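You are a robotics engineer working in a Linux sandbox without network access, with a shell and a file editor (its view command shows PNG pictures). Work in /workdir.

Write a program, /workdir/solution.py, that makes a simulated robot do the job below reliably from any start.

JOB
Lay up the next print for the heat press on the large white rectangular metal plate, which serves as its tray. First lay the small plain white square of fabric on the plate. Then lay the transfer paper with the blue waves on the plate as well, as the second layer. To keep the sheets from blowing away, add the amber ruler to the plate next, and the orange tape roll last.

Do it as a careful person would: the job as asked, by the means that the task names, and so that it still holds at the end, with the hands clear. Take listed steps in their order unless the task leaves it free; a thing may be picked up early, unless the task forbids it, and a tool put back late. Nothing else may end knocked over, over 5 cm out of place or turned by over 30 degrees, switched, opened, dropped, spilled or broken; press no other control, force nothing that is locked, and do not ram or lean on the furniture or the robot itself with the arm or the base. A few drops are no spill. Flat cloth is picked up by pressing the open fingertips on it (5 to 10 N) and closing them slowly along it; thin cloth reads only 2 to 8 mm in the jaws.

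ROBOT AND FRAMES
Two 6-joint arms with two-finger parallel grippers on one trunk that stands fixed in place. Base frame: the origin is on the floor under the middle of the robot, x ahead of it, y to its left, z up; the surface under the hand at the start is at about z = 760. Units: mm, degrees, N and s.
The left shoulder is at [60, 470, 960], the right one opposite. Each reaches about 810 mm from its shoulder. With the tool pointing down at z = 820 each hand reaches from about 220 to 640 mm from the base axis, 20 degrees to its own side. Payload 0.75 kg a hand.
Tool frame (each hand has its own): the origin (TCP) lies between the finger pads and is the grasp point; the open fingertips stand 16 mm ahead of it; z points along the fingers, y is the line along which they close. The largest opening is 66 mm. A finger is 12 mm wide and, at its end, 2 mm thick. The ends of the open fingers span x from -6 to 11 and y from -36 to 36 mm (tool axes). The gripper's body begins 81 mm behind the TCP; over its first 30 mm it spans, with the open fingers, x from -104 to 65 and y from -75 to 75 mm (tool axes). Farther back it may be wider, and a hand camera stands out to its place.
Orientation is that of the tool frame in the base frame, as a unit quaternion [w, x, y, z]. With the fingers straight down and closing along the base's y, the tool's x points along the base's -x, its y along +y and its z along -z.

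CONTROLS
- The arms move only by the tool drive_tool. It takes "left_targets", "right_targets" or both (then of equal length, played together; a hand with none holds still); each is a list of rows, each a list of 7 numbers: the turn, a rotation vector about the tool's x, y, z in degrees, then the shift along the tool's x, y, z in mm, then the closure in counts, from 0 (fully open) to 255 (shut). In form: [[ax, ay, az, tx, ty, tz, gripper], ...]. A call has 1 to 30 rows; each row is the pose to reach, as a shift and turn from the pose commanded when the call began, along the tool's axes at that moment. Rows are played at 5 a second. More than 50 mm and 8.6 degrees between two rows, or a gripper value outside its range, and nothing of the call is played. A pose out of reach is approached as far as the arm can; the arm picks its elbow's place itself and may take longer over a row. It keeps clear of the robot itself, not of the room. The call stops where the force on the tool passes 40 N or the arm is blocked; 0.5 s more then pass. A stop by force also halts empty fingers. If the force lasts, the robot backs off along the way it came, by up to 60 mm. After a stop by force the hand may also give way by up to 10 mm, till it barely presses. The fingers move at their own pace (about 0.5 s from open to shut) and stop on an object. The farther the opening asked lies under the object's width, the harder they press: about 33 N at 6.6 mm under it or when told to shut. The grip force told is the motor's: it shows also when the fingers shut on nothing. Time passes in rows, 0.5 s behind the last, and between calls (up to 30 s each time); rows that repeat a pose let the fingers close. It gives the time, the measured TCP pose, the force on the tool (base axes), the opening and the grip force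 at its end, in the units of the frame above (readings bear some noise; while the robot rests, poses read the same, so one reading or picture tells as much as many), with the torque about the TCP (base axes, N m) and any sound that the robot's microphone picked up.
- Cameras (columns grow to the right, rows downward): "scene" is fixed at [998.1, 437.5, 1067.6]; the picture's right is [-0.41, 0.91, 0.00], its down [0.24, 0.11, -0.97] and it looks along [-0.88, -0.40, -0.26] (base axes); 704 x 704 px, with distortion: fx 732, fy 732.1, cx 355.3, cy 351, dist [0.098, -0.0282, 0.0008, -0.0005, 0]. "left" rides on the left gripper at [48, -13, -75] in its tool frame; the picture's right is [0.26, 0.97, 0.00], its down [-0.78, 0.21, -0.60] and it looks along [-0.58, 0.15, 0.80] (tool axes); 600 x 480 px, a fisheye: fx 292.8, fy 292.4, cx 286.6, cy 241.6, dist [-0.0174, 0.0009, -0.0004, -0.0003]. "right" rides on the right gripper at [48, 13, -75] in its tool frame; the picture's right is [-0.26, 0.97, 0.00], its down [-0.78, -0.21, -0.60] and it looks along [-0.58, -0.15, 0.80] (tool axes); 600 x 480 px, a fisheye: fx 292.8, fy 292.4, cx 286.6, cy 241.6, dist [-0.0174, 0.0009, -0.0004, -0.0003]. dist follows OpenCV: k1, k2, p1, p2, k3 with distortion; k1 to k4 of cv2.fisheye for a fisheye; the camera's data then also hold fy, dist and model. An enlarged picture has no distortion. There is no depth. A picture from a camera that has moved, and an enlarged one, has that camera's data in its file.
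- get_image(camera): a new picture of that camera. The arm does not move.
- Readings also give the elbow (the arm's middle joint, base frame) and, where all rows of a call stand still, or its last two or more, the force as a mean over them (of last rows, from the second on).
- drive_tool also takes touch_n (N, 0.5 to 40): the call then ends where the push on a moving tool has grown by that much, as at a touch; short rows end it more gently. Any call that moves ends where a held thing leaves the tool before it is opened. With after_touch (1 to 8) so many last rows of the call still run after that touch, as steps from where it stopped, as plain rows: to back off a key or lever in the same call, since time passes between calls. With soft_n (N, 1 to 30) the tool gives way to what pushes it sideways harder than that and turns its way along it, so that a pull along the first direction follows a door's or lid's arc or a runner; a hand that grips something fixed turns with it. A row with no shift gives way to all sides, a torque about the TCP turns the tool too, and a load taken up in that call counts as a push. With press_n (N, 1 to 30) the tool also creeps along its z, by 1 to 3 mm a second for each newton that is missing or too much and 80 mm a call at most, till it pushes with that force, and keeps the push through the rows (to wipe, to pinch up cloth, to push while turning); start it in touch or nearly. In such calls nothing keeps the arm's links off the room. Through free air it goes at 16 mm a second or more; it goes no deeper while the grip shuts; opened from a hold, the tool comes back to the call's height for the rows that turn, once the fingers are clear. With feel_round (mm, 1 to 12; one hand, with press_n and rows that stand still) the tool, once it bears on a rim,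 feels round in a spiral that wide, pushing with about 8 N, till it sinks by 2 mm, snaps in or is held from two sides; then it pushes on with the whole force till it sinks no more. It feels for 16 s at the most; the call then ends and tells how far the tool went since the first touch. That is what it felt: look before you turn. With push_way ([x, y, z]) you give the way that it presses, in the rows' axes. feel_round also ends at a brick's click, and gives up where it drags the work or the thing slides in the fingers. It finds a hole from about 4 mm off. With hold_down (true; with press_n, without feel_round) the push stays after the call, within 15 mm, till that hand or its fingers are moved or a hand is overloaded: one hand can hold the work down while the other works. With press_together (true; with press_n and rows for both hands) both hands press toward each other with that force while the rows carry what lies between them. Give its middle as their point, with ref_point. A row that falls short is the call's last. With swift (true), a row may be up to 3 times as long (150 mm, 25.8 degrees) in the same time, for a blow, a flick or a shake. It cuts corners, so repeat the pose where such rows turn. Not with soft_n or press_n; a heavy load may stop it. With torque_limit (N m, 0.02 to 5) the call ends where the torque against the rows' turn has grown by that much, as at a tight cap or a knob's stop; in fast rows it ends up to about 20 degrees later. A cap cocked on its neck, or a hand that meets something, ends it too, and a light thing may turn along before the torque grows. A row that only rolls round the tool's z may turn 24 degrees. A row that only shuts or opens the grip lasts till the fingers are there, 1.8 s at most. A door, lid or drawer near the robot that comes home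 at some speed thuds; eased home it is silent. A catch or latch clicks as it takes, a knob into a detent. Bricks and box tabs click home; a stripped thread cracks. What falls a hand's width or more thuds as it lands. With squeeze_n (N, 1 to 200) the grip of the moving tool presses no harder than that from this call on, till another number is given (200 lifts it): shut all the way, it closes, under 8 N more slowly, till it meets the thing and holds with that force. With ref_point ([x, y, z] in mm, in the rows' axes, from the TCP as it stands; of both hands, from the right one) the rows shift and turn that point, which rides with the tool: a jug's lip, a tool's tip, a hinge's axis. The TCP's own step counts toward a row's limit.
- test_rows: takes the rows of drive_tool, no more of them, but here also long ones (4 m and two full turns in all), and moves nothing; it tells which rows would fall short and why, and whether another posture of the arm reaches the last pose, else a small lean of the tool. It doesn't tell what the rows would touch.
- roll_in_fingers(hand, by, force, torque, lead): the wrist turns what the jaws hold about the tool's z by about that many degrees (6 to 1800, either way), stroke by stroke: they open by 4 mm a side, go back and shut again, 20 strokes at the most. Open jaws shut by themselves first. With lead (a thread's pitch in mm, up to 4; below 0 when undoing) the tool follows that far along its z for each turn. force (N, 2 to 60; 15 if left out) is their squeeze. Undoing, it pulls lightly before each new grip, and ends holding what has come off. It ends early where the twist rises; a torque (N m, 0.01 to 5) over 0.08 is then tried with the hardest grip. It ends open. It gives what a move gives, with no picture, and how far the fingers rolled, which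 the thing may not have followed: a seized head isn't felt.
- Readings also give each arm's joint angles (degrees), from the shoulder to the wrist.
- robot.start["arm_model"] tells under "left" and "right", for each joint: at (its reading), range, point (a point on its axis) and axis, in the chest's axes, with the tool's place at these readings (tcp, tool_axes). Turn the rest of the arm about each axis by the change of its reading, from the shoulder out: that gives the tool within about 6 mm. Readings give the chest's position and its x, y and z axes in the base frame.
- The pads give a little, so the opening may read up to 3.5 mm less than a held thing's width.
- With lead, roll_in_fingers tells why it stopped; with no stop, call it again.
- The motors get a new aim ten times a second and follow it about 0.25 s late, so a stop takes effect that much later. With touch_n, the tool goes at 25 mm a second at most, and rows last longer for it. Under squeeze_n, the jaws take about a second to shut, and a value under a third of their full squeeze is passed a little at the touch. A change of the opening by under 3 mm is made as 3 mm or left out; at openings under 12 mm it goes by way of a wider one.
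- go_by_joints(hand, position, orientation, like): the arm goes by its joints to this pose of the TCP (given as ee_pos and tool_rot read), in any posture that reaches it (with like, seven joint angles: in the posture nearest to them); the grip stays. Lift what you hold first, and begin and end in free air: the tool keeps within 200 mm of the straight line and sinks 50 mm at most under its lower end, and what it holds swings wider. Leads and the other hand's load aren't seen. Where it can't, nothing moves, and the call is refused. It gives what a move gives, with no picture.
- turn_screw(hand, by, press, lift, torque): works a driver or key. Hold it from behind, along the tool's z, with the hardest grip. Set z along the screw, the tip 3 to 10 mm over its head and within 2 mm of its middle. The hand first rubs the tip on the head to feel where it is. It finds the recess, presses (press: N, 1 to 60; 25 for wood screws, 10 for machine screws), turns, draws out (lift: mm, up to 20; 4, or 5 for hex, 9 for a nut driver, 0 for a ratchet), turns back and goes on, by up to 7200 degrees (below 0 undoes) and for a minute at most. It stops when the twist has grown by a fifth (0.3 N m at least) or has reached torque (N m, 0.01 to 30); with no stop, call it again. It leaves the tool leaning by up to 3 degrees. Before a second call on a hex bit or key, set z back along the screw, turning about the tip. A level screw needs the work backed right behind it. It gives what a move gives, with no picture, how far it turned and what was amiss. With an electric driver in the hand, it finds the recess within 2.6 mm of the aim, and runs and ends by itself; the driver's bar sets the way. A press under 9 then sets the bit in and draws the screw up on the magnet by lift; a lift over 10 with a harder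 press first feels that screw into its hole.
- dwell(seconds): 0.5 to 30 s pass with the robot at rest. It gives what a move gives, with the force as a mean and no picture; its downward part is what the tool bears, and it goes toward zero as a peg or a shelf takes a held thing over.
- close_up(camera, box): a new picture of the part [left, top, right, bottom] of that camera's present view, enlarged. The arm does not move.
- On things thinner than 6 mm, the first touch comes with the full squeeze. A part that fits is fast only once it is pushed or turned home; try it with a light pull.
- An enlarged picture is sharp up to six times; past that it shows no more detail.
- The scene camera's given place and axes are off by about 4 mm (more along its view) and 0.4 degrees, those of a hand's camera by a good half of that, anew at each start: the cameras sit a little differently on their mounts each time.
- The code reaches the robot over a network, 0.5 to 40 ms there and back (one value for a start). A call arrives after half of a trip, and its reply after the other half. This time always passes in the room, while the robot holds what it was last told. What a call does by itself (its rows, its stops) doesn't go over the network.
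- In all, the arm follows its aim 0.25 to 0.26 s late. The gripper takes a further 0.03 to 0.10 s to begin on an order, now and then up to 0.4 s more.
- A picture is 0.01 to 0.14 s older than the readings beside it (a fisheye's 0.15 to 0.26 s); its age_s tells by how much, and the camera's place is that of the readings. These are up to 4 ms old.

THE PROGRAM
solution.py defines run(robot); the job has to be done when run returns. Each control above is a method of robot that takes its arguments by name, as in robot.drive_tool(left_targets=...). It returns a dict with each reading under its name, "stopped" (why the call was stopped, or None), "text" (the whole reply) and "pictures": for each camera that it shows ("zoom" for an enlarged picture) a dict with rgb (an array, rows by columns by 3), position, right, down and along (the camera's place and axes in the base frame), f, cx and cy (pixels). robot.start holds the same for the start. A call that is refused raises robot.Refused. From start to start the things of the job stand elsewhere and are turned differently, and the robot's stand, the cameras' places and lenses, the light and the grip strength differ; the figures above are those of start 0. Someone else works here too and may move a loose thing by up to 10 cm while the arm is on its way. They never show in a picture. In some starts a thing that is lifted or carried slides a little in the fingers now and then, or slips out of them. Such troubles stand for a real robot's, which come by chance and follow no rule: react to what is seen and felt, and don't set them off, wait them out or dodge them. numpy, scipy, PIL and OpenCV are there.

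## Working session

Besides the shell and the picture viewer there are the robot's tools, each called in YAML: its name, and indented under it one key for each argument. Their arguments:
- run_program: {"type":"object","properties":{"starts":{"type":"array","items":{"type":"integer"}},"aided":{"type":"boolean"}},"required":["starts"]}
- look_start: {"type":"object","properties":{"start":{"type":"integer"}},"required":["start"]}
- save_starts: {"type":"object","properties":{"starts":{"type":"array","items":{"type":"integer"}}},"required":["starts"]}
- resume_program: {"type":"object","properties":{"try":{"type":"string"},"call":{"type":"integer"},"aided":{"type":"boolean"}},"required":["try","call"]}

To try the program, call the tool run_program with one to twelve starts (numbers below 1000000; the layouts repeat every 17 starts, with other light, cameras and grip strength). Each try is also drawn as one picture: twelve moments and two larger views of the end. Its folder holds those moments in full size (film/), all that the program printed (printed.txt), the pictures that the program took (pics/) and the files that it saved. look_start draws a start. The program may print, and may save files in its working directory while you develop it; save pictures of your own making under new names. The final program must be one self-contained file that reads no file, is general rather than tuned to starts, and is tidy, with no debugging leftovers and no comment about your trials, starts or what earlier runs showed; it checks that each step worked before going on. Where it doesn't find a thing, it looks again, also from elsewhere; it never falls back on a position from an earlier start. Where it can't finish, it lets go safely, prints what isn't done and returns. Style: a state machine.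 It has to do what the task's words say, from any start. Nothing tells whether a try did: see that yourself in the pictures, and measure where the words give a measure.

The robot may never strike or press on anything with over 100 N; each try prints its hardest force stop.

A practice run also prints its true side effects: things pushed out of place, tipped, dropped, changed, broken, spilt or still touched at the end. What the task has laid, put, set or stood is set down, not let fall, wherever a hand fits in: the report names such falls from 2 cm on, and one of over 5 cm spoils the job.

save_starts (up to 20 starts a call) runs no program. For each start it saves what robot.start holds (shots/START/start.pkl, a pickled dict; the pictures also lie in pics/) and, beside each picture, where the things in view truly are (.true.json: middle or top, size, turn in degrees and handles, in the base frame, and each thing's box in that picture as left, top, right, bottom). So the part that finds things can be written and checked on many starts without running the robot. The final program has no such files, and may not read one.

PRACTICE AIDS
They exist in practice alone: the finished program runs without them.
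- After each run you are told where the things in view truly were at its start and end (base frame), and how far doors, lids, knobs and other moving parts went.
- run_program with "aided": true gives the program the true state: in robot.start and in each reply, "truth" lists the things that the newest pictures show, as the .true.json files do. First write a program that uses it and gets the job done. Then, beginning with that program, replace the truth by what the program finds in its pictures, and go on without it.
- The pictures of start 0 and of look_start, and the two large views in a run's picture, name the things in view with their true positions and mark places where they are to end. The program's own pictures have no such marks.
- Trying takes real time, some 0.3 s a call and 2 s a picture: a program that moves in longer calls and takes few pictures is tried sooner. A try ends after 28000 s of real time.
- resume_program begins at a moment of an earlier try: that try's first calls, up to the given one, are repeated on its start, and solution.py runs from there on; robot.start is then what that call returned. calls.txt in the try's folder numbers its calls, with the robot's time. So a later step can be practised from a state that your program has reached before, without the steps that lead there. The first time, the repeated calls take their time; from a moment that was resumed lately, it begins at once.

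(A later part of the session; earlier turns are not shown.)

```bash
cd /workdir && cat src/10_base.py src/20_arm.py
```

```text
import copy
import math
from collections import Counter
from dataclasses import dataclass, replace
from enum import Enum, auto

import cv2
import numpy as np
from scipy.ndimage import map_coordinates

TABLE_Z = 760.0
TIP = 16.0                      # fingertips ahead of the TCP
FULL_OPEN = 66.0
UP = np.array([0.0, 0.0, 1.0])


# ---------------------------------------------------------------- geometry

def turn(rotvec_deg):
    return cv2.Rodrigues(np.radians(np.asarray(rotvec_deg, float)))[0]


def rotvec(matrix):
    return np.degrees(cv2.Rodrigues(np.ascontiguousarray(matrix))[0].ravel())


def from_quaternion(quaternion):
    w, x, y, z = np.asarray(quaternion, float) / np.linalg.norm(quaternion)
    return np.array([[1 - 2 * (y * y + z * z), 2 * (x * y - w * z), 2 * (x * z + w * y)],
                     [2 * (x * y + w * z), 1 - 2 * (x * x + z * z), 2 * (y * z - w * x)],
                     [2 * (x * z - w * y), 2 * (y * z + w * x), 1 - 2 * (x * x + y * y)]])


def nearest_rotation(matrix):
    u, _, v = np.linalg.svd(matrix)
    return u @ v


def heading(degrees):
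    return np.array([math.cos(math.radians(degrees)), math.sin(math.radians(degrees))])


def bearing(vector):
    return math.degrees(math.atan2(vector[1], vector[0]))


def wrap(degrees, period=360.0):
    return (degrees + period / 2) % period - period / 2


def spin(points, degrees):
    c, s = heading(degrees)
    return np.asarray(points, float) @ np.array([[c, s], [-s, c]])


@dataclass(frozen=True)
class Pose:
    """Where the fingertips are, and how the hand stands over them.

    With all angles zero the fingers point down and close along the base's y.
    `yaw` turns the hand about the vertical, `lean` tips the fingers forward
    about their closing line, and `roll` raises the finger on the tool's +y side.
    """
    x: float
    y: float
    height: float               # of the fingertips' lowest corner over the table
    yaw: float
    lean: float = 0.0
    roll: float = 0.0

    @property
    def xy(self):
        return np.array([self.x, self.y])

    @property
    def axes(self):
        return (turn([0, 0, self.yaw]) @ turn([self.roll, 0, 0]) @ turn([0, -self.lean, 0])
                @ np.diag([-1.0, 1.0, -1.0]))

    @property
    def tcp(self):
        corner = 6.0 * abs(math.sin(math.radians(self.lean)))
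        return np.array([self.x, self.y, TABLE_Z + self.height + corner]) - TIP * self.axes[:, 2]

    @staticmethod
    def of(tcp, axes):
        yaw = bearing(axes[:, 1]) - 90.0
        roll = math.degrees(math.asin(axes[2, 1]))
        local = turn([-roll, 0, 0]) @ turn([0, 0, -yaw]) @ axes
        lean = math.degrees(math.atan2(-local[2, 0], -local[0, 0]))
        tip = tcp + TIP * axes[:, 2]
        corner = 6.0 * abs(math.sin(math.radians(lean)))
        return Pose(tip[0], tip[1], tip[2] - TABLE_Z - corner, yaw, lean, roll)

    def at(self, height):
        return replace(self, height=height)

    def backed(self, height):
        """The pose from which the fingers, going along their own line, come to this spot of the table."""
        return self.at(height).shifted(-height * math.tan(math.radians(self.lean)) * heading(self.yaw))

    def shifted(self, shift):
        return replace(self, x=self.x + shift[0], y=self.y + shift[1])


class Belief:
    """A Kalman filter over named groups of unknowns: the robot's errors and the things' places."""

    def __init__(self):
        self.mean, self.covariance = np.zeros(0), np.zeros((0, 0))
        self.slices = {}

    def __getitem__(self, key):
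        return self.mean[self.slices[key]]

    def reset(self, key, sigmas, mean=0.0):
        if key not in self.slices:
            self.slices[key] = slice(len(self.mean), len(self.mean) + len(sigmas))
            self.mean = np.pad(self.mean, (0, len(sigmas)))
            self.covariance = np.pad(self.covariance, (0, len(sigmas)))
        self.fade(key, sigmas, 0.0)
        self.mean[self.slices[key]] = mean

    def fade(self, key, sigmas, kept):
        """Keep only a share of what is known of a group; the rest is new noise."""
        part = self.slices[key]
        self.mean[part] *= kept
        self.covariance[part, :] *= kept
        self.covariance[:, part] *= kept
        self.loosen(key, np.asarray(sigmas) * math.sqrt(1.0 - kept ** 2))

    def loosen(self, key, sigmas):
        part = self.slices[key]
        self.covariance[part, part] += np.diag(np.square(sigmas))

    def link(self, blocks):
        """The matrix that maps all unknowns to a few quantities, from its blocks for each group."""
        matrix = np.zeros((len(next(iter(blocks.values()))), len(self.mean)))
        for key, block in blocks.items():
            matrix[:, self.slices[key]] = block
        return matrix

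    def spread(self, link):
        return link @ self.covariance @ link.T

    def update(self, link, change, covariance):
        """Take over a new estimate of the linked quantities."""
        before = self.spread(link)
        gain = np.linalg.solve(before, link @ self.covariance).T
        self.mean = self.mean + gain @ change
        self.covariance = self.covariance - gain @ (before - covariance) @ gain.T
        self.covariance = (self.covariance + self.covariance.T) / 2


# ---------------------------------------------------------------- arms

class Arm:
    """One arm: its kinematics, its learnt errors and closed-loop moves."""

    JOINTS = [0, 1, 3, 4, 5, 6]
    REACH = 590.0                                   # shoulder to wrist
    OFFSET_SIGMAS = [0.8, 0.6, 1.2, 2.2, 2.4, 2.4]  # true joint angles less their readings
    TRIM_SIGMAS = [1.0, 1.0, 0.7, 0.12, 0.12, 0.15]  # shift and turn that the offsets leave over

    def __init__(self, robot, side, belief):
        self.robot, self.side, self.belief = robot, side, belief
        self.sign = 1.0 if side == "left" else -1.0
        self.reading = robot.start
        model = robot.start["arm_model"][side]
        chest = np.array(robot.start["chest position"], float)
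        axis = np.array(model["axis"], float)[self.JOINTS]
        self.axis = axis / np.linalg.norm(axis, axis=1)[:, None]
        self.point = np.array(model["point"], float)[self.JOINTS] + chest
        self.rest = np.array(model["at"], float)[self.JOINTS]
        self.rest_tcp = np.array(model["tcp"], float) + chest
        self.rest_axes = nearest_rotation(np.array(model["tool_axes"], float).T)
        self.shoulder = self.point[1]
        self.hand_length = np.linalg.norm(self.rest_tcp - self.point[4])
        self.slack = np.zeros(6)                    # where each joint stands in its play, -1 to 1
        self.opening = FULL_OPEN                    # the opening asked of the fingers
        self.load = self.grip = None                # what they hold, and how
        belief.reset((side, "offsets"), self.OFFSET_SIGMAS)
        belief.reset((side, "trim"), self.TRIM_SIGMAS)

    # -- kinematics

    def forward(self, angles):
        """The TCP, the tool's axes, and their shift and turn per degree of each joint."""
        rotation, shift = np.eye(3), np.zeros(3)
        axes, points = [], []
        for axis, point, angle in zip(self.axis, self.point, angles - self.rest):
            axes.append(rotation @ axis)
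            points.append(rotation @ point + shift)
            step = turn(axis * angle)
            shift = shift + rotation @ (point - step @ point)
            rotation = rotation @ step
        tcp = rotation @ self.rest_tcp + shift
        axes = np.array(axes)
        jacobian = np.vstack([np.radians(np.cross(axes, tcp - np.array(points))).T, axes.T])
        return tcp, rotation @ self.rest_axes, jacobian

    def inverse(self, tcp, axes, angles):
        for _ in range(10):
            now, now_axes, jacobian = self.forward(angles)
            miss = np.r_[tcp - now, rotvec(axes @ now_axes.T)]
            if np.abs(miss).max() < 0.01:
                break
            step = np.linalg.solve(jacobian.T @ jacobian + 1e-3 * np.eye(6), jacobian.T @ miss)
            angles = angles + step / max(1.0, np.abs(step).max() / 10.0)
        return angles

    def play(self, tcp):
        """How many degrees each joint stays behind its aim."""
        span = np.linalg.norm((tcp - self.shoulder)[:2])
        return np.array([0.15, 0.35 + 0.0016 * span, 0.4, 0.15, 0.2, 0.18])

    def sag(self, tcp):
        """How many degrees each joint gives way under the arm's weight."""
        span = np.linalg.norm((tcp - self.shoulder)[:2])
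        return np.array([0.0, 0.003 * (span - 230.0), 0.0, 0.0, 0.0, 0.0])

    def aim(self, angles, tcp, slack):
        """The TCP and axes to command, for the joints to stand at these angles and so far into their play."""
        return self.forward(angles + self.play(tcp) * slack - self.sag(tcp))[:2]

    def wrist(self, pose):
        return pose.tcp - self.hand_length * pose.axes[:, 2]

    def stretch(self, pose):
        return np.linalg.norm(self.wrist(pose) - self.shoulder)

    def twist(self, pose):
        return wrap(pose.yaw - bearing(self.wrist(pose) - self.shoulder))

    def reaches(self, pose):
        span = np.linalg.norm((self.wrist(pose) - self.shoulder)[:2])
        return span > 200.0 and self.stretch(pose) <= self.REACH and abs(self.twist(pose)) < 140.0

    def between(self, start, end, share):
        """The pose part of the way along a move; the wrist runs straight, so it stays in reach."""
        def mix(a, b):
            return a + share * (b - a)
        wrist = mix(self.wrist(start), self.wrist(end))
        yaw = bearing(wrist - self.shoulder) + mix(self.twist(start), self.twist(end))
        pose = Pose(0.0, 0.0, mix(start.height, end.height), yaw,
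                    mix(start.lean, end.lean), mix(start.roll, end.roll))
        return pose.shifted(wrist - self.wrist(pose))

    # -- readings

    def read(self, name):
        return self.reading[f"{self.side}_{name}"]

    @property
    def angles(self):
        return np.array(self.read("joint angles"), float)[self.JOINTS]

    @property
    def true_angles(self):
        return self.angles + self.belief[self.side, "offsets"]

    @property
    def width(self):
        return self.read("width")

    def as_read(self):
        return np.array(self.read("ee_pos"), float), from_quaternion(self.read("tool_rot"))

    def tool(self):
        """The best estimate of the true TCP and tool axes."""
        tcp, axes = self.as_read()
        read_tcp, read_axes, _ = self.forward(self.angles)
        true_tcp, true_axes, _ = self.forward(self.true_angles)
        trim = self.belief[self.side, "trim"]
        return tcp + true_tcp - read_tcp + trim[:3], turn(trim[3:]) @ true_axes @ read_axes.T @ axes

    @property
    def pose(self):
        return Pose.of(*self.tool())

    # -- moves

    def drive(self, rows, **options):
        before = self.angles
        rows = [[float(value) for value in row] for row in rows]
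        self.reading = self.robot.drive_tool(**{f"{self.side}_targets": rows}, **options)
        kept = math.exp(-np.abs(self.angles - before).sum() / 80.0)
        self.belief.fade((self.side, "trim"), self.TRIM_SIGMAS, kept)
        return self.reading["stopped"]

    @staticmethod
    def counts(opening):
        return 255.0 * min(max(1.0 - opening / FULL_OPEN, 0.0), 1.0)

    def follow(self, poses, opening=None, **options):
        """Play a row for each pose, with every joint's play taken up. Returns why it stopped.

        With `opening`, the fingers go to that width on the way.
        """
        openings = np.full(len(poses), self.opening)
        if opening is not None:
            openings, self.opening = np.linspace(self.width, opening, len(poses) + 1)[1:], opening
        tcp, axes = self.tool()
        offsets = self.belief[self.side, "offsets"]
        angles, slack, rows = self.angles, self.slack, []
        model_tcp, model_axes, _ = self.forward(angles + offsets)
        origin, origin_axes = self.aim(angles, tcp, slack)
        for pose, width in zip(poses, openings):
            goal = self.inverse(model_tcp + pose.tcp - tcp, pose.axes @ axes.T @ model_axes,
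                                angles + offsets) - offsets
            step = goal - angles
            slack = slack + (np.sign(step) - slack) * np.clip(np.abs(step) / 0.08 - 0.2, 0.0, 1.0)
            angles = goal
            aim, aim_axes = self.aim(angles, pose.tcp, slack)
            row = np.r_[rotvec(origin_axes.T @ aim_axes), origin_axes.T @ (aim - origin), self.counts(width)]
            last = rows[-1] if rows else np.r_[np.zeros(6), row[6]]
            parts = math.ceil(max(np.linalg.norm((row - last)[:3]) / 8.0,
                                  np.linalg.norm((row - last)[3:6]) / 48.0, 0.1))
            rows += [last + (row - last) * k / parts for k in range(1, parts + 1)]
        stopped = self.drive((rows + [rows[-1]] * 2)[:30], **options)
        tcp = self.tool()[0]
        if stopped or len(rows) > 30:
            slack, angles = self.sag(tcp) / self.play(tcp), self.angles
        self.slack = np.clip(slack + (angles - self.angles) / self.play(tcp), -1.0, 1.0)
        return stopped

    def move(self, goal, pace=30.0, within=None, **options):
        """Ease to a pose at up to `pace` mm a row; with `within` (mm, degrees), correct till that near."""
        corrections, retries = 3 if within else 0, 4
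        for _ in range(12):
            start = self.pose
            sweep = max(abs(self.twist(goal) - self.twist(start)), abs(wrap(goal.yaw - start.yaw)))
            rows = max(np.linalg.norm(goal.tcp - start.tcp) / pace,
                       math.hypot(sweep, goal.lean - start.lean) / min(7.0, pace / 3.0))
            part = min(1.0, 14.0 / max(rows, 1.0))
            count = math.ceil(rows * part * math.pi / 2) + 1
            shares = part * (1.0 - np.cos(np.pi * np.arange(1, count + 1) / count)) / 2
            stopped = self.follow([self.between(start, goal, share) for share in shares], **options)
            if stopped:
                # Near full stretch the joints' friction alone can read as the force that stops a call.
                retries -= 1
                if retries < 0 or "force" not in stopped or self.stretch(self.pose) < 550.0:
                    return stopped
            if stopped or part < 1.0:
                continue
            if not corrections or self.near(goal, *within):
                break
            corrections -= 1
        return None

    def near(self, goal, distance, angle):
        pose = self.pose
        return (np.linalg.norm(pose.xy - goal.xy) <= distance
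                and abs(pose.height - goal.height) <= 1.5 * distance
                and abs(pose.roll - goal.roll) <= angle and abs(wrap(pose.yaw - goal.yaw)) <= 4 * angle)

    # -- contact

    def bearing_down(self, force):
        return {"press_n": force, "push_way": (-self.tool()[1][2]).tolist()}

    def press(self, force, opening=None, rows=8, roll=0.0):
        """Bear on what lies under the fingertips, while the fingers go to a new opening."""
        start = self.opening
        self.opening = start if opening is None else opening
        tilt = roll * self.tool()[1].T @ np.r_[heading(self.pose.yaw), 0.0]
        openings = np.r_[np.linspace(start, self.opening, rows + 1)[1:], self.opening, self.opening]
        stopped = self.drive([[*tilt, 0.0, 0.0, 0.0, self.counts(width)] for width in openings],
                             ref_point=[0.0, 0.0, TIP], **self.bearing_down(force))
        self.slack[1:3] = 0.5 if stopped else 1.0 + force / 8.0
        return stopped

    def note_touch(self, height):
        """Learn from the fingertips resting on something of this height."""
        lever = np.r_[UP, np.radians(np.cross(TIP * self.tool()[1][:, 2], UP))][None]
        link = self.belief.link({(self.side, "offsets"): lever @ self.forward(self.true_angles)[2],
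                                 (self.side, "trim"): lever})
        noise = 0.5 ** 2
        after = 1.0 / (1.0 / self.belief.spread(link) + 1.0 / noise)
        self.belief.update(link, after[0] / noise * (height - self.pose.height), after)

    def set_fingers(self, opening):
        self.opening = opening
        return self.drive([[0.0] * 6 + [self.counts(opening)]] * 4)

    def ease(self):
        """Take the push off the fingertips and leave them where they are."""
        tcp = self.tool()[0]
        origin, origin_axes = self.aim(self.angles, tcp, self.slack)
        aim, aim_axes = self.aim(self.angles, tcp, 0.0)
        row = np.r_[rotvec(origin_axes.T @ aim_axes), origin_axes.T @ (aim - origin), self.counts(self.opening)]
        self.slack = np.zeros(6)
        return self.drive([row] * 3)
```

```bash
cd /workdir && cat src/30_vision.py
```

```text
# ---------------------------------------------------------------- things

HIDDEN, DARK, WHITE, BLUE, PINK, ORANGE = range(6)
CELL = 2.5                                          # mm in a cell of the top view
GRID = np.stack(np.meshgrid(np.arange(170.0, 770.0, CELL), np.arange(-380.0, 720.0, CELL)), axis=-1)


def cell_of(points):
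    return (np.asarray(points)[..., :2] - GRID[0, 0]) / CELL


def raised(points, height):
    return np.concatenate([points, np.zeros_like(points[..., :1]) + TABLE_Z + height], axis=-1)


def to_base(points, place):
    return spin(points, place[2]) + place[:2]


def to_own(points, place):
    return spin(np.asarray(points)[..., :2] - place[:2], -place[2])


@dataclass(frozen=True)
class Kind:
    """A thing's shape and colours. Its place is (x, y, bearing of its length)."""
    name: str
    length: float
    width: float
    thickness: float
    colour: int
    motif: int = None           # the colour of a print on it
    hole: float = 0.0           # a ring's inner diameter

    @property
    def period(self):
        """The turn after which its outline is the same again."""
        return 5.0 if self.hole else 90.0 if self.length == self.width else 180.0

    def depth(self, points):
        """How far points, in the thing's own axes, lie inside its outline."""
        if self.hole:
            radius = np.linalg.norm(points, axis=-1)
            return np.minimum(self.length / 2 - radius, radius - self.hole / 2)
        return np.minimum(self.length / 2 - np.abs(points[..., 0]), self.width / 2 - np.abs(points[..., 1]))

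    def bodies(self, place, margin, low, high):
        """The corners of convex bodies that enclose it between two heights."""
        if self.hole:
            radii = (self.hole / 2 - margin, self.length / 2 + margin + 1.0)
            parts = [[radius * heading(angle + step) for radius in radii for step in (0, 30)]
                     for angle in range(0, 360, 30)]
        else:
            half = np.array([self.length, self.width]) / 2 + margin
            parts = [half * [(1, 1), (1, -1), (-1, -1), (-1, 1)]]
        return [np.vstack([raised(to_base(part, place), height) for height in (low, high)]) for part in parts]

    def outline(self):
        """Points along its edges and their outward normals, in its own axes."""
        if self.hole:
            rays = np.array([heading(angle) for angle in range(0, 360, 4)])
            return rays * self.length / 2, rays
        points, normals = [], []
        for angle in range(0, 360, 90):
            out, along = (self.length, self.width) if angle % 180 == 0 else (self.width, self.length)
            steps = np.linspace(5.0 - along / 2, along / 2 - 5.0, max(6, round(along / 4)))
            points.append(spin(np.c_[np.full(len(steps), out / 2), steps], angle))
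            normals.append(np.tile(heading(angle), (len(steps), 1)))
        return np.vstack(points), np.vstack(normals)


PLATE = Kind("plate", 178.0, 127.0, 1.0, WHITE)
FABRIC = Kind("fabric square", 90.0, 80.0, 1.3, WHITE)
PAPER = Kind("wave transfer", 99.5, 99.5, 0.5, WHITE, motif=BLUE)
OTHER_PAPER = Kind("other transfer", 99.5, 99.5, 0.5, WHITE, motif=PINK)
RULER = Kind("ruler", 150.0, 28.0, 3.0, ORANGE)
TAPE = Kind("tape roll", 92.0, 92.0, 12.0, ORANGE, hole=75.0)
SHEETS = (FABRIC, PAPER)
LAYERS = (FABRIC, PAPER, RULER, TAPE)
KINDS = (PLATE, FABRIC, PAPER, OTHER_PAPER, RULER, TAPE)
HANG = {FABRIC: 60.0, PAPER: 50.0, RULER: 0.0, TAPE: 0.0}       # how far a held thing hangs below the fingertips
STACK_HEIGHT = 3.5                                  # of the plate with both sheets on it


# ---------------------------------------------------------------- pictures

def colour_classes(rgb):
    """Sort the pixels of a picture in which white is (1, 1, 1)."""
    red, green, blue = np.moveaxis(rgb, 2, 0)
    classes = np.full(red.shape, DARK, np.uint8)
    bright = np.maximum(red, blue) > 0.6
    classes[bright] = WHITE
    classes[bright & (blue - red > 0.25 * blue)] = BLUE
    classes[bright & (red - green > 0.2 * red) & (blue > green)] = PINK
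    classes[(red > 0.35) & (red - blue > 0.42 * red) & (green > blue)] = ORANGE
    return classes


class View:
    """One picture, with what is known of the camera that took it."""

    def __init__(self, name, picture, belief, arm=None):
        self.name, self.picture, self.belief, self.arm = name, picture, belief, arm
        rgb = cv2.GaussianBlur(picture["rgb"].astype(np.float32), (0, 0), 0.8)
        self.shades = {WHITE: rgb[..., 1], ORANGE: rgb[..., 0] - rgb[..., 2]}
        on_table = self.top(0.0, rgb)[GRID[..., 0] > 240.0]
        pale = on_table[on_table.min(axis=1) > np.maximum(160.0, 0.75 * on_table.max(axis=1))]
        rgb = rgb / (np.median(pale, axis=0) if len(pale) > 100 else 230.0)
        self.classes, self.brightness = colour_classes(rgb), rgb.max(axis=2)
        if arm:
            rows, columns = np.indices(self.classes.shape)
            self.classes[np.hypot(columns - picture["cx"], rows - picture["cy"]) > 1.05 * picture["f"]] = HIDDEN
            self.hide_hand(arm)

    # -- the camera

    def camera(self):
        """Its best known position and axes."""
        position = np.array(self.picture["position"], float)
        axes = nearest_rotation(np.array([self.picture[key] for key in ("right", "down", "along")], float).T)
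        mount = self.belief[self.name, "mount"]
        if not self.arm:
            return position + mount[:3], turn(mount[3:]) @ axes
        read_tcp, read_axes = self.arm.as_read()
        tcp, tool = self.arm.tool()
        return (tcp + tool @ (read_axes.T @ (position - read_tcp) + mount[:3]),
                tool @ turn(mount[3:]) @ read_axes.T @ axes)

    def camera_link(self):
        """How the camera's shift and turn follow from the unknowns."""
        if not self.arm:
            return self.belief.link({(self.name, "mount"): np.eye(6)})
        tcp, tool = self.arm.tool()
        lever = np.eye(6)
        lever[:3, 3:] = np.radians(np.cross(np.eye(3), self.camera()[0] - tcp)).T
        return self.belief.link({(self.name, "offsets"): lever @ self.arm.forward(self.arm.true_angles)[2],
                                 (self.name, "trim"): lever,
                                 (self.name, "mount"): np.kron(np.eye(2), tool)})

    def project(self, points, camera=None):
        """The pixels at which points are seen; far outside the picture for those that cannot be."""
        position, axes = camera or self.camera()
        x, y, z = np.moveaxis((points - position) @ axes, -1, 0)
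        k = self.picture["dist"]
        off_axis = np.maximum(np.hypot(x, y), 1e-9)
        angle = np.arctan2(off_axis, z)
        if self.picture.get("model") == "fisheye":
            scale = angle * np.polyval([k[3], k[2], k[1], k[0], 1.0], angle ** 2) / off_axis
            u, v = x * scale, y * scale
        else:
            scale = np.tan(np.minimum(angle, 0.9)) / off_axis
            x, y = x * scale, y * scale
            square = x * x + y * y
            radial = np.polyval([k[4], k[1], k[0], 1.0], square)
            u = x * radial + 2 * k[2] * x * y + k[3] * (square + 2 * x * x)
            v = y * radial + 2 * k[3] * x * y + k[2] * (square + 2 * y * y)
        return np.stack([self.picture["f"] * u + self.picture["cx"],
                         self.picture["fy"] * v + self.picture["cy"]], axis=-1)

    # -- what hides the table

    def hide(self, bodies):
        """Mark convex bodies, each given by its corners, as hiding what lies behind them."""
        shares, camera = np.linspace(0.0, 0.5, 4)[:, None, None, None], self.camera()
        for corners in bodies:
            points = (corners[None, :, None] * shares + corners[None, None] * (1.0 - shares)).reshape(-1, 3)
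            hull = cv2.convexHull(np.round(self.project(points, camera)).astype(np.int32))
            cv2.fillConvexPoly(self.classes, hull, HIDDEN)

    def hide_hand(self, arm):
        tcp, axes = arm.tool()
        sections = [(19.0, 9.0, 5.0), (-35.0, 18.0, 30.0), (-85.0, 22.0, 32.0)]    # z, half width, thickness
        fingers = [[(x, side * (arm.width / 2 + y), z) for z, half, thick in sections
                    for x in (-half, half) for y in (-3.0, thick)] for side in (-1.0, 1.0)]
        self.hide(np.array(fingers) @ axes.T + tcp)

    def without(self, bodies):
        """The same view with these bodies blanked out."""
        view = copy.copy(self)
        view.classes = self.classes.copy()
        view.hide(bodies)
        return view

    def top(self, height=0.0, image=None):
        """The colour classes, or another image, on a level plane as seen from above."""
        points = raised(GRID, height)
        pixels = self.project(points).astype(np.float32)
        rays = self.camera()[0] - points
        pixels[rays[..., 2] < 0.24 * np.linalg.norm(rays, axis=-1)] = -10.0
        return cv2.remap(self.classes if image is None else image, pixels, None, cv2.INTER_NEAREST)

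    # -- finding things

    def search(self, kind, base, top=None):
        """The place that looks most like this kind of thing, or None. A given top view is known to show it."""
        best, place = 0.35 if top is None else 0.0, None
        top = self.top(base + 0.7 * kind.thickness) if top is None else top
        own = top == kind.colour
        if kind is RULER:
            own = cv2.morphologyEx(own.astype(np.uint8), cv2.MORPH_CLOSE, np.ones((4, 4))) > 0
        motif = top == kind.motif
        printed = kind.motif and best > 0.0
        if own.sum() < 100 or (printed and motif.sum() < 30):
            return None
        inside = np.where(own | motif | ((top > DARK) & (kind is PLATE)), 1.0,
                          np.where(top > WHITE, -4.0, -1.5)) * (top != HIDDEN)
        around = np.where(own, -1.5, 1.0) * (top != HIDDEN)
        size = math.ceil((math.hypot(kind.length, kind.width) / 2 + 10.0) / CELL)
        steps = np.arange(-size, size + 1) * CELL
        stencil = np.stack(np.meshgrid(steps, steps), axis=-1)

        def mean(image, mask):
            return cv2.filter2D(image.astype(np.float32), -1, (mask / mask.sum()).astype(np.float32),
                                borderType=cv2.BORDER_CONSTANT)

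        for yaw in np.arange(0.0, kind.period, 5.0):
            depth = kind.depth(spin(stencil, -yaw))
            score = (mean(inside, depth > 1.0) + mean(around, (depth < -3.0) & (depth > -10.0))) / 2
            if printed:
                score = score * (mean(motif, depth > 1.0) > 0.03)
            cell = np.unravel_index(np.argmax(score * (GRID[..., 0] > 225.0)), score.shape)
            if score[cell] > best:
                best, place = score[cell], np.r_[GRID[cell], yaw]
        return place

    def colours(self, kind, place, base=0.0):
        """The share of each colour class in a thing's footprint."""
        inside = kind.depth(to_own(GRID, place)) > min(8.0, kind.width / 5) * (not kind.hole)
        top = self.top(base + 0.7 * kind.thickness)
        return np.bincount(top[inside], minlength=ORANGE + 1) / max(inside.sum(), 1)

    def edges(self, kind, pixels, across, reach):
        """For each outline pixel: how far outward the thing's edge is seen, and whether one is."""
        steps = np.arange(-reach - 2.5, reach + 2.51, 0.5)
        path = np.moveaxis(pixels[:, None, ::-1] + steps[:, None] * across[:, None, ::-1], -1, 0)
        classes = map_coordinates(self.classes, path, order=0, cval=HIDDEN)
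        hidden = (classes == HIDDEN) | ((classes == ORANGE) & (kind.colour == WHITE))
        shade = map_coordinates(self.shades[kind.colour], path, order=1)
        drop = np.where(hidden[:, :-4] | hidden[:, 4:], 0.0, np.maximum(shade[:, :-4] - shade[:, 4:], 0.0))
        steps = steps[2:-2]
        peak = 3 + np.argmax((drop * np.exp(-0.5 * (steps / reach) ** 2))[:, 3:-3], axis=1)
        near = peak[:, None] + np.arange(-3, 4)
        weight = np.take_along_axis(drop, near, axis=1) ** 2
        middle = len(steps) // 2 + 2
        visible = ~hidden[:, middle - 6:middle + 7].any(axis=1)
        offset = (weight * steps[near]).sum(axis=1) / (weight.sum(axis=1) + 1e-9)
        return offset, visible & (weight[:, 3] > 18.0 ** 2), visible

    def fit(self, kind, place, covariance, base):
        """Match a thing's outline to the picture's edges.

        The unknowns are the camera's shift and turn, the change of the thing's place, and how
        much blur swells it; `covariance` says how free the first nine are.
        """
        position, axes = self.camera()
        points, normals = kind.outline()
        facing_away = (spin(normals, place[2]) * (spin(points, place[2]) + place[:2] - position[:2])).sum(1) > 0
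        heights = (base + kind.thickness * np.where(facing_away, 1.0, 0.0))[:, None]

        def pixels_of(change, outline=points):
            world = raised(spin(outline, place[2] + change[8]) + place[:2] + change[6:8], heights)
            return self.project(world, (position + change[:3], turn(change[3:6]) @ axes))

        prior = np.linalg.inv(np.pad(covariance, (0, 1)) + np.diag([0.0] * 9 + [0.25 ** 2]))
        expected = np.r_[np.zeros(9), 0.3]
        change = expected.copy()
        for reach in (24.0, 16.0, 10.0, 6.0, 3.0, 3.0):
            pixels = pixels_of(change)
            along = pixels_of(change, points + spin(normals, 90.0)) - pixels
            outward = pixels_of(change, points + normals) - pixels
            across = spin(along, 90.0) / (np.linalg.norm(along, axis=1, keepdims=True) + 1e-9)
            per_mm = (across * outward).sum(axis=1)
            across *= np.sign(per_mm)[:, None]
            slopes = np.c_[np.array([((pixels_of(change + step) - pixels) * across).sum(axis=1) * 20.0
                                     for step in 0.05 * np.eye(10)[:9]]).T, np.ones(len(points))]
            doubt = math.sqrt(np.median(np.einsum("ij,jk,ik->i", slopes[:, :9], covariance, slopes[:, :9])))
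            reach = min(reach, math.ceil(3.0 + 3.0 * doubt))
            offset, found, visible = self.edges(kind, pixels, across, reach)
            if found.sum() < 12:
                return Match(change[:9], covariance, 0.0, visible.mean())
            sigma = 0.35 + 0.2 * np.abs(per_mm)
            miss, step = offset - change[9], np.zeros(10)
            for scale in (reach / 2.0, reach / 4.0, reach / 6.0):
                weight = found / sigma ** 2 / (1.0 + ((miss - slopes @ step) / scale) ** 2)
                information = prior + slopes.T @ (weight[:, None] * slopes)
                step = np.linalg.solve(information, slopes.T @ (weight * miss) + prior @ (expected - change))
            change = change + step
        agrees = found & (np.abs(miss - slopes @ step) < 0.7 + 0.5 * np.abs(per_mm))
        return Match(change[:9], np.linalg.inv(information)[:9, :9], agrees.mean(), visible.mean())


@dataclass(frozen=True)
class Match:
    change: np.ndarray
    covariance: np.ndarray
    support: float              # share of the outline that lies on an edge
    visible: float              # share of the outline that the picture could show

    @property
    def quality(self):
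        return self.support / max(self.visible, 0.05)
```

```bash
cd /workdir && cat src/40_table.py src/50_plan.py
```

```text
# ---------------------------------------------------------------- the table

class Table:
    """What lies where, kept up from the pictures of all cameras."""

    LOOSE = np.array([15.0, 15.0, 12.0])            # doubt in the place of a thing that was just found
    CLUTTER_HEIGHT = 56.0                           # taken for anything that is not a known thing
    SHELF_X, SHELF_HEIGHT = 205.0, 78.0             # the robot's own stand

    def __init__(self, robot, belief, arms):
        self.robot, self.belief, self.arms = robot, belief, arms
        self.known = set()                          # things whose place holds
        self.shapes = {kind: kind for kind in KINDS}    # their outlines as they lie; a sheet may be folded
        self.laid = []                              # things on the plate, from the bottom up
        self.creases = set()                        # where the paper was pinched, in its own axes
        self.clutter = np.zeros(GRID.shape[:2])     # evidence of other things
        self.clutter_distance = np.full(GRID.shape[:2], 1000.0)
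        self.view = None
        belief.reset(("scene", "mount"), [8.0] * 3 + [0.6] * 3)
        for side in arms:
            belief.reset((side, "mount"), [2.0] * 3 + [0.22] * 3)
        for kind in KINDS:
            belief.reset(kind, self.LOOSE, [400.0, 150.0, 0.0])

    def place(self, kind):
        return self.belief[kind].copy()

    def on_plate(self, kind):
        """A thing's place in the plate's axes."""
        place, plate = self.place(kind), self.place(PLATE)
        return np.r_[to_own(place, plate), place[2] - plate[2]]

    def overhang(self, kind):
        """How far a thing's outline stands out beyond the plate's."""
        return -PLATE.depth(to_base(kind.outline()[0], self.on_plate(kind))).min()

    def touches_plate(self, kind):
        return PLATE.depth(to_base(kind.outline()[0], self.on_plate(kind))).max() > 0.0

    def expect(self, kind, place, shape=None):
        self.belief.reset(kind, self.LOOSE, place)
        self.shapes[kind] = shape or kind
        self.known.add(kind)

    # -- looking

    def look(self, *cameras, pictures=None):
        """Bring the table up to date from new pictures, or given ones. Returns the things seen."""
        pictures = pictures or {camera: self.robot.get_image(camera=camera)["pictures"][camera] for camera in cameras}
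        views = [View(camera, pictures[camera], self.belief, self.arms.get(camera)) for camera in cameras]
        seen = [self.study(view) for view in views]
        if self.known.issuperset((PLATE, *LAYERS)) and not any(arm.load for arm in self.arms.values()):
            for view, things in zip(views, seen):
                if view.arm and things:
                    self.note_clutter(view)
        return sum(seen, [])

    def study(self, view):
        self.view = view
        loads = [arm.load for arm in self.arms.values()]
        if view.arm and view.arm.load:
            self.measure_load(view)
            view.hide(self.load_bodies(view.arm))
        free = [kind for kind in KINDS if kind not in loads and not (kind in self.laid and kind in SHEETS)]
        return [kind for kind in sorted(free, key=lambda kind: kind not in self.known) if self.locate(view, kind)]

    def measure_load(self, view):
        """See how a stiff thing sits in the fingers."""
        arm, kind, pose = view.arm, view.arm.load, view.arm.pose
        if kind not in SHEETS:
            place = arm.grip.place_held(pose)
            free = np.diag(np.r_[[0.3] * 3, [0.1] * 3, self.LOOSE / 2] ** 2)
            match = view.fit(kind, place, free, max(pose.height, 0.0))
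            if match.quality > 0.7 and match.support > 0.3:
                arm.grip = arm.grip.holding(place + match.change[6:], pose)

    @staticmethod
    def load_bodies(arm):
        pose, kind = arm.pose, arm.load
        place, lowest = arm.grip.place_held(pose), max(pose.height - HANG[kind], 0.0)
        if kind is FABRIC:
            return replace(kind, width=30.0).bodies(np.r_[pose.xy, pose.yaw], 4.0, lowest, pose.height)
        if kind is PAPER:
            return kind.bodies(place, 12.0, lowest, pose.height)
        return kind.bodies(place, 4.0, lowest - 3.0, pose.height + kind.thickness + 3.0)

    def base(self, kind, place=None):
        """How high the underside of a thing is where it lies, or at another place."""
        place = self.place(kind) if place is None else place
        on_sheets = self.laid and kind not in (PLATE, *SHEETS) and PLATE.depth(to_own(place, self.place(PLATE))) > 0
        return STACK_HEIGHT + 4.5 * (kind is TAPE) if on_sheets else 0.0

    def apart(self, view, kind, margin):
        """The view without the other known things of the same colour."""
        loads = [arm.load for arm in self.arms.values()]
        others = [other for other in self.known if other.colour == kind.colour and other not in (kind, *loads)]
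        return view.without([body for other in others for body in other.bodies(
            self.place(other), margin, self.base(other), self.base(other) + other.thickness + 1.0)])

    def locate(self, view, kind):
        """Follow a thing from its known place, or find it anew. Returns whether it was seen."""
        view = self.apart(view, kind, 1.0) if kind.colour == ORANGE else view
        camera_link = view.camera_link()
        link = np.vstack([camera_link, self.belief.link({kind: np.eye(3)})])
        place, match, least = self.place(kind), None, 0.45 if kind.colour == ORANGE else 0.6
        doubtful = kind not in self.known or self.shapes[kind] is not kind
        if not doubtful:
            self.belief.loosen(kind, [0.3, 0.3, 0.2])
            tracked = view.fit(kind, place, self.belief.spread(link), self.base(kind))
            if tracked.quality > 0.7 and tracked.support > 0.2:
                match = tracked
            doubtful = view.arm and tracked.quality < 0.9 and tracked.visible > 0.35
            least = max(least, tracked.support + 0.1)
        guess = view.search(kind, self.base(kind)) if doubtful else None
        if guess is not None and (kind not in self.known or np.linalg.norm((guess - place)[:2]) < 130.0):
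            guess[2] = place[2] + wrap(guess[2] - place[2], kind.period)
            free = np.pad(self.belief.spread(camera_link), (0, 3)) + np.diag(np.r_[np.zeros(6), self.LOOSE ** 2])
            fresh = view.fit(kind, guess, free, self.base(kind, guess))
            if fresh.quality > 0.8 and fresh.support > least and self.may_be(view, kind, guess):
                self.expect(kind, guess)
                match = fresh
        if match:
            self.belief.update(link, match.change, match.covariance)
        if kind in self.known and view.arm and self.belied(view, kind, match):
            self.known.discard(kind)
        return match is not None and kind in self.known

    def may_be(self, view, kind, place):
        """Whether what was matched here bears the right print, and is not some other known thing."""
        if kind.colour != WHITE or kind is PLATE:
            return True
        colours = view.colours(kind, place)
        wrong = sum(colours[colour] for colour in (BLUE, PINK) if colour != kind.motif)
        printed = colours[kind.motif] > max(0.03, 3.0 * wrong) if kind.motif else wrong < 0.03
        return printed and all(np.linalg.norm((self.place(other) - place)[:2]) > 30.0
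                               for other in self.known if other is not kind and other.colour == WHITE)

    def belied(self, view, kind, match):
        """Whether a near picture shows bare table, or the wrong print, where a thing should be."""
        place = self.place(kind)
        if np.linalg.norm(view.camera()[0] - raised(place[:2], 0.0)) > 380.0:
            return False
        colours = view.colours(self.shapes[kind], place, self.base(kind))
        misprinted = kind in SHEETS and colours[PINK] + colours[BLUE] * (kind is FABRIC) > 0.1
        bare = colours[DARK] + colours[WHITE] * (kind.colour == ORANGE)
        return misprinted or (not match and bare > {PLATE: 0.05, TAPE: 0.5}.get(kind, 0.3))

    def locate_roughly(self, kind):
        """Take an unexplained patch of a thing's colour for it: it may lie folded, tilted or overlapped."""
        view, last = self.apart(self.view, kind, 3.0), self.place(kind)
        if kind not in SHEETS:
            place = view.search(kind, self.base(kind))
            if place is not None:
                self.expect(kind, place)
            return place is not None
        top = view.top(2.0)
        own = ((top == WHITE) | (top == BLUE)) & (self.clutter_distance > 10.0) & (GRID[..., 0] > 205.0)
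        count, labels = cv2.connectedComponents(cv2.morphologyEx(own.astype(np.uint8), cv2.MORPH_OPEN, np.ones((4, 4))))
        for patch in sorted((labels == label for label in range(1, count)), key=np.sum, reverse=True):
            share = patch.sum() * CELL ** 2 / (kind.length * kind.width)
            if (0.15 < share < 1.5 and (top[patch] == BLUE).mean() < (0.5 if kind.motif else 0.03)
                    and np.linalg.norm(GRID[patch].mean(axis=0) - last[:2]) < 130.0):
                place, shape = view.search(kind, 0.0, np.where(patch | (top == DARK), top, HIDDEN)), kind
                if place is None or self.view.colours(kind, place)[DARK] > 0.1:
                    centre, (length, width), yaw = cv2.minAreaRect(GRID[patch].astype(np.float32))
                    place, shape = np.r_[centre, yaw], replace(kind, length=length + CELL, width=width + CELL)
                if shape is kind:
                    place[2] = last[2] + wrap(place[2] - last[2], kind.period)
                self.expect(kind, place, shape)
                return True
        return False

    def print_on_plate(self):
        """Where on the plate the latest picture shows the blue waves, or None."""
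        points = to_own(GRID[self.view.top(STACK_HEIGHT) == BLUE], self.place(PLATE))
        points = points[PLATE.depth(points) > 0.0]
        return points.mean(axis=0) if len(points) > 20 else None

    # -- obstacles

    def note_clutter(self, view):
        """Whatever else is brighter than the table, half way up its height, counts as an obstacle."""
        margins = {kind: 35.0 if kind is PLATE and self.laid else 8.0 for kind in self.known}
        top = view.without([body for kind, margin in margins.items() for body in kind.bodies(
            self.place(kind), margin, 0.0, kind.thickness + 3.0)]).top(self.CLUTTER_HEIGHT / 2)
        brightness = view.top(self.CLUTTER_HEIGHT / 2, view.brightness)
        foreign = (brightness > 0.63) & (top != ORANGE) & (GRID[..., 0] > 250.0)
        self.clutter = np.clip(self.clutter + (top != HIDDEN) * (foreign - 2.0 * (brightness < 0.33)), -2.0, 3.0)
        solid = cv2.morphologyEx((self.clutter > 0).astype(np.uint8), cv2.MORPH_OPEN, np.ones((5, 5)))
        for _ in range(6):                          # it may go on where no picture has shown bare table
            solid = cv2.dilate(solid, np.ones((3, 3))) * (self.clutter >= 0)
        outside, inside = (cv2.distanceTransform(mask, cv2.DIST_L2, 3) for mask in (1 - solid, solid))
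        self.clutter_distance = CELL * np.minimum(outside - inside, 400.0)

    def clearance(self, points, ignore):
        """The least level distance from these points to anything that stands as high as they do."""
        heights = points[:, 2] - TABLE_Z
        distance = map_coordinates(self.clutter_distance, cell_of(points).T[::-1], order=1, mode="nearest")
        gaps = [distance[heights < self.CLUTTER_HEIGHT], points[heights < self.SHELF_HEIGHT, 0] - self.SHELF_X]
        for kind in self.known.difference(ignore):
            depth = self.shapes[kind].depth(to_own(points[heights < kind.thickness + 5.0], self.place(kind)))
            gaps.append(-np.minimum(depth, 0.5) if kind.colour == WHITE else -depth)
        return np.concatenate(gaps).min(initial=100.0)


# ---------------------------------------------------------------- planning

@dataclass(frozen=True)
class Grip:
    """How the hand stands on a thing, in the thing's own axes."""
    taken: tuple                # the fingertips' middle as they come down
    held: tuple                 # and as they let go
    yaw: float
    opening: float
    roll: float = 0.0
    cost: float = 0.0

    def pick(self, place, lean):
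        return Pose(*to_base(self.taken, place), 0.0, place[2] + self.yaw, lean, self.roll)

    def put(self, place, lean):
        return Pose(*to_base(self.held, place), 0.0, place[2] + self.yaw, lean)

    def place_held(self, pose):
        yaw = pose.yaw - self.yaw
        return np.r_[pose.xy - spin(self.held, yaw), yaw]

    def holding(self, place, pose):
        return replace(self, held=tuple(to_own(pose.xy, place)), yaw=pose.yaw - place[2])


class Errand(Enum):
    LAY = auto()                # bring a thing to its berth on the plate
    SET_ASIDE = auto()          # take it off the plate, to get at what lies under it
    DRAG = auto()               # pull it over the table to where it can be grasped


@dataclass(frozen=True)
class Plan:
    errand: Errand
    kind: Kind
    arm: Arm
    grip: Grip
    pick_lean: float
    put_lean: float
    berth: tuple = (0.0, 0.0, 0.0)      # in the plate's axes if it is on the plate

    def pick(self, table):
        return self.grip.pick(table.place(self.kind), self.pick_lean)

    def target(self, table):
        frame = table.place(PLATE) if self.errand is Errand.LAY else np.zeros(3)
        return np.r_[to_base(self.berth[:2], frame), frame[2] + self.berth[2]]

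    def put(self, table):
        return self.grip.put(self.target(table), self.put_lean)

    def hover(self, table):
        """Where laying begins. A sheet starts out over its free edge and is drawn flat from there."""
        put = self.put(table)
        if self.kind not in SHEETS:
            return put.backed(40.0)
        inward = self.target(table)[:2] - put.xy
        draw = 65.0 if self.kind is FABRIC else 15.0
        return put.at(HANG[self.kind] + 22.0).shifted(draw * inward / np.linalg.norm(inward))


def hand_points(pose, opening):
    """Points on the outside of the fingers and on the underside of the gripper's body."""
    fingers = [(x, side * (opening / 2 + y), z) for z, half, thick in
               [(16.0, 6.0, 2.0), (4.0, 9.0, 8.0), (-15.0, 13.0, 17.0), (-38.0, 18.0, 28.0)]
               for x in (-half, half) for y in (0.0, thick) for side in (-1, 1)]
    body = [(x, y, -81.0) for x in (-104.0, 0.0, 65.0) for y in (-75.0, 0.0, 75.0)]
    return np.array(fingers + body) @ pose.axes.T + pose.tcp


def rim_points(kind, place, height):
    return raised(to_base(kind.outline()[0][::3], place), height)


def crowding(gap, wanted):
    return 20.0 * max(0.0, 1.0 - gap / wanted) ** 2


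def strain(arm, pose):
    """What it costs to work in a pose."""
    if not arm.reaches(pose):
        return math.inf
    return (max(0.0, arm.stretch(pose) - 545.0) / 15.0) ** 2 + (arm.twist(pose) / 110.0) ** 4


def cheapest(options, first_cost, complete):
    """The least total cost and its outcome, or None; `complete` gives an option's further cost and outcome."""
    lowest, best = math.inf, None
    for cost, option in sorted(((first_cost(option), option) for option in options), key=lambda pair: pair[0]):
        if cost >= lowest:
            break
        rest, outcome = complete(option)
        if cost + rest < lowest:
            lowest, best = cost + rest, outcome
    return lowest, best


def lookout(arm, point, height):
    """A pose from which the arm's camera has a spot of the table in the open part of its picture."""
    yaw = 0.7 * bearing(point - arm.shoulder[:2])
    for lean in range(0, 41, 4):
        ahead = (height + 91.0) * math.tan(math.radians(lean + 8.0)) - 48.0 - 1.5 * lean
        pose = Pose(*(point - ahead * heading(yaw)), height, yaw, lean)
        if pose.x > 260.0 and arm.reaches(pose) and arm.stretch(pose) < 560.0:
            return pose
    return None


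class Planner:
    """Chooses the arm, the grip, the berth and the way for an errand, each by its cost."""

    AWKWARD = 45.0              # a cost above which a thing is better dragged first
    FABRIC_INSET = 22.0         # from the edge to the pinch
    PAPER_BITE = 30.0           # from the edge to the finger that stands on the paper
    PAPER_OPENING = 44.0
    PAPER_HELD = 25.0           # from the paper's middle to the pinch
    RULER_LANE = 25.0           # from the plate's middle line: wholly on the sheets
    TAPE_OFFSET = 37.0          # from the ruler's middle line: on the paper, with its rim on the ruler

    def __init__(self, table):
        self.table = table
        self.lane_costs = {-1.0: 0.0, 1.0: 0.0}

    # -- the choices

    def grips(self, errand, kind):
        shape = self.table.shapes[kind]
        half = np.array([shape.length, shape.width]) / 2
        sides = [(side, way) for side in range(0, 360, 20 if kind is TAPE else 90) for way in (-1, 1)]
        if errand is Errand.DRAG:
            spots = {tuple(heading(side) * (half - 4.0 if kind is TAPE else np.maximum(half - 30.0, 0.0)))
                     for side, _ in sides}
            return [Grip(spot, spot, yaw, 14.0) for spot in spots for yaw in range(0, 360, 30)]
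        if kind is FABRIC:
            # Both fingers stand on it near an edge, so that it hangs as one flap.
            whole = np.array([kind.length, kind.width]) / 2
            return [Grip(tuple(heading(side) * np.maximum(half - self.FABRIC_INSET, 0.0)),
                         tuple(heading(side) * (whole - self.FABRIC_INSET)), side - 90.0 * way, 28.0,
                         cost=(np.abs(heading(side)) @ (half - whole) / 6.0) ** 2) for side, way in sides]
        if kind is PAPER:
            # One finger stands on it; the other, a little lower, on the table beside it.
            creases = self.table.creases
            return [Grip(tuple(heading(side) * (half - self.PAPER_BITE + self.PAPER_OPENING / 2)),
                         tuple(heading(side) * self.PAPER_HELD), side - 90.0 * way, self.PAPER_OPENING, -0.6 * way,
                         cost=8.0 * (bool(creases) and side not in creases)) for side, way in sides]
        if kind is RULER:
            return [Grip((along, 0.0), (along, 0.0), yaw, opening, cost=(along / 25.0) ** 2 + (48.0 - opening) / 10.0)
                    for along in np.arange(-60.0, 61.0, 20.0) for yaw in (0.0, 180.0) for opening in (48.0, 39.0)]
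        wall = (kind.length + kind.hole) / 4
        return [Grip(tuple(wall * heading(side)), tuple(wall * heading(side)), side - 90.0 * way, 32.0)
                for side, way in sides]

    def berths(self, plan):
        kind, place = plan.kind, self.table.place(plan.kind)
        if plan.errand is Errand.DRAG:
            home = bearing(self.home() - place[:2])
            return [(*(place[:2] + way * heading(home + veer)), place[2])
                    for way in (50.0, 90.0, 130.0) for veer in (-60.0, -30.0, 0.0, 30.0, 60.0)]
        if plan.errand is Errand.SET_ASIDE:
            plate = self.table.place(PLATE)[:2]
            return [(*(plate + way * heading(side)), place[2]) for way in (170.0, 230.0) for side in range(0, 360, 30)]
        if kind is RULER:
            return [(0.0, side * self.RULER_LANE, yaw) for side in (-1, 1) for yaw in (0.0, 180.0)]
        if kind is TAPE:
            ruler = self.table.on_plate(RULER)
            across = heading(ruler[2] + 90.0)
            lane = across @ ruler[:2]
            spot = np.clip((lane - math.copysign(self.TAPE_OFFSET, lane)) * across, (-40.0, -14.0), (40.0, 14.0))
            return [(*spot, yaw) for yaw in range(0, 360, 20)]
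        return [(0.0, 0.0, yaw + skew) for yaw in range(0, 360, 90) for skew in (-24.0, -12.0, 0.0, 12.0, 24.0)]

    def home(self):
        """The shoulder of the arm that is nearer to the plate."""
        plate = self.table.place(PLATE)[:2]
        return min((arm.shoulder[:2] for arm in self.table.arms.values()), key=lambda spot: np.linalg.norm(spot - plate))

    # -- their costs

    def pick_cost(self, plan):
        pose = plan.pick(self.table)
        cost = strain(plan.arm, pose)
        if cost < math.inf:
            cost += (pose.lean / 15.0) ** 2 + plan.grip.cost
            under = [plan.kind, PLATE] if self.table.touches_plate(plan.kind) else [plan.kind]
            cost += crowding(self.table.clearance(hand_points(pose, plan.grip.opening), under), 6.0)
            if plan.kind in SHEETS:
                cost += 0.5 * math.sin(math.radians(plan.arm.twist(pose))) ** 2
        return cost

    def berth_cost(self, plan):
        """Sheets are best laid square and across the plate, with the paper's crease away from the ruler."""
        cost = (plan.put_lean / 25.0) ** 2 + ((plan.put_lean - plan.pick_lean) / 20.0) ** 2
        if plan.kind is FABRIC:
            # If the hand leans less than it did for the pinch, a corner sags and folds under.
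            cost += max(plan.pick_lean - plan.put_lean, 0.0)
        if plan.errand is not Errand.LAY:
            return cost
        if plan.kind in SHEETS:
            along, across = spin(plan.grip.held, plan.berth[2])
            cost += abs(wrap(plan.berth[2], 90.0)) / (3.0 if plan.kind is FABRIC else 1.5)
            cost += 6.0 if abs(along) > abs(across) else self.lane_costs[-np.sign(across)] * (plan.kind is PAPER)
        if plan.kind is TAPE:
            # Fingers that open across the plate would push the paper by its crease.
            cost += 8.0 * math.sin(math.radians(bearing(plan.grip.held) + plan.berth[2])) ** 2
        if plan.kind is RULER and PAPER in self.table.laid:
            yaw = self.table.on_plate(PAPER)[2]
            cost += sum(15.0 for side in self.table.creases if heading(yaw + side)[1] * np.sign(plan.berth[1]) > 0.7)
        return cost

    def put_cost(self, plan):
        table, kind = self.table, plan.kind
        pose, target = plan.put(table), plan.target(table)
        cost = strain(plan.arm, pose)
        if cost < math.inf and plan.errand is not Errand.DRAG:
            cost = max(cost, strain(plan.arm, plan.hover(table)))
        if cost == math.inf:
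            return cost
        under = [kind, PLATE, *table.laid] if plan.errand is Errand.LAY else [kind]
        cost += crowding(table.clearance(hand_points(pose, plan.grip.opening), set(under) - {RULER} | {kind}), 6.0)
        if plan.errand is Errand.LAY:
            rims = [rim_points(kind, target, 0.0), rim_points(kind, plan.grip.place_held(plan.hover(table)), 25.0)]
            return cost + crowding(max(table.clearance(np.vstack(rims), under), -5.0), 15.0)
        if plan.errand is Errand.DRAG:
            swept = [rim_points(kind, target + share * (table.place(kind) - target), 0.0) for share in (0.3, 0.6)]
            cost += crowding(table.clearance(np.vstack(swept), under), 15.0)
        span = np.linalg.norm(target[:2] - self.home())
        return cost + 2.0 * crowding(table.clearance(rim_points(kind, target, 0.0), under), 35.0) + (span / 330.0) ** 4

    # -- the best of them

    def best_berth(self, plan, berths=None):
        """The cost of the cheapest way to set down what a plan picks up, and that way."""
        leans = range(0, 46, 5) if plan.kind in SHEETS and plan.errand is Errand.LAY else [plan.pick_lean]
        plans = [replace(plan, berth=berth, put_lean=lean) for berth in berths or self.berths(plan) for lean in leans]
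        return cheapest(plans, self.berth_cost, lambda option: (self.put_cost(option), option))

    def best_plan(self, errand, kind, berths=None):
        picks = [Plan(errand, kind, arm, grip, lean, lean)
                 for arm in self.table.arms.values() for grip in self.grips(errand, kind) for lean in range(0, 41, 5)]
        return cheapest(picks, self.pick_cost, lambda pick: self.best_berth(pick, berths))

    def plan(self, errand, kind, may_drag):
        """The best plan for an errand, or one that first drags the thing to a better spot, or None."""
        if kind is PAPER:
            lanes = {side: [(0.0, side * self.RULER_LANE, yaw) for yaw in (0.0, 180.0)] for side in self.lane_costs}
            costs = {side: min(self.best_plan(Errand.LAY, RULER, lane)[0], 30.0) for side, lane in lanes.items()}
            self.lane_costs = {side: cost - min(costs.values()) for side, cost in costs.items()}
        cost, plan = self.best_plan(errand, kind)
        self.cost = cost
        if (not plan or self.pick_cost(plan) > self.AWKWARD) and may_drag and not self.table.base(kind):
            return self.best_plan(Errand.DRAG, kind)[1] or plan
        return plan

    def route(self, plan):
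        """The poses by which to carry a thing to its berth: low, and round whatever lies in the way."""
        table, arm, kind = self.table, plan.arm, plan.kind
        start, end = arm.pose, plan.hover(table)
        middle, aside = arm.between(start, end, 0.5), heading(bearing(end.xy - start.xy) + 90.0)
        steps = [way * heading(side) for way in (50.0, 100.0) for side in range(0, 360, 45)]
        stops = [replace(middle, yaw=yaw).shifted(shift * aside).at(end.height)
                 for shift in (-160.0, -110.0, -60.0, 0.0, 60.0, 110.0, 160.0) for yaw in (start.yaw, middle.yaw, end.yaw)]
        stops += [pose.shifted(step).at(end.height) for pose in (start, end) for step in steps]
        high = HANG[kind] + table.CLUTTER_HEIGHT + 20.0
        routes = [(0.0, [end]), (30.0, [start.at(high), end.at(high), end])] + [(1.0, [stop, end]) for stop in stops]
        ignored = [kind, PLATE, *table.laid]

        def outline(pose):
            rim = rim_points(kind, arm.grip.place_held(pose), pose.height - HANG[kind] - 8.0)
            return np.vstack([rim, hand_points(pose, arm.width)]), rim * (1.0, 1.0, 0.0) + TABLE_Z * UP

        def cost(total, poses, limit):
            """Any step that ends near an obstacle, and no farther from it than it began, counts as a knock."""
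            total += sum(strain(arm, pose) for pose in poses[:-1])
            before = outline(start)[0]
            gap_before = table.clearance(before, ignored)
            for begin, finish in zip([start] + poses, poses):
                for share in np.linspace(0.0, 1.0, 17)[1:]:
                    if total >= limit:
                        return total
                    points, shadow = outline(arm.between(begin, finish, share))
                    step = np.linalg.norm((points - before)[:, :2], axis=1).max()
                    gap = table.clearance(points, ignored)
                    knock = gap < min(12.0, gap_at_end - 2.0, gap_before + 0.3 * step)
                    total += step * (0.01 + crowding(gap, 30.0) / 100.0 + 3.0 * knock
                                     + 0.04 * (table.clearance(shadow, ignored) < 0.0))
                    before, gap_before = points, gap
            return total

        gap_at_end = table.clearance(outline(end)[0], ignored)
        lowest, best = math.inf, [end]
        for surcharge, poses in routes:
            total = cost(surcharge, poses, lowest)
            if total < lowest:
                lowest, best = total, poses
        return best
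```

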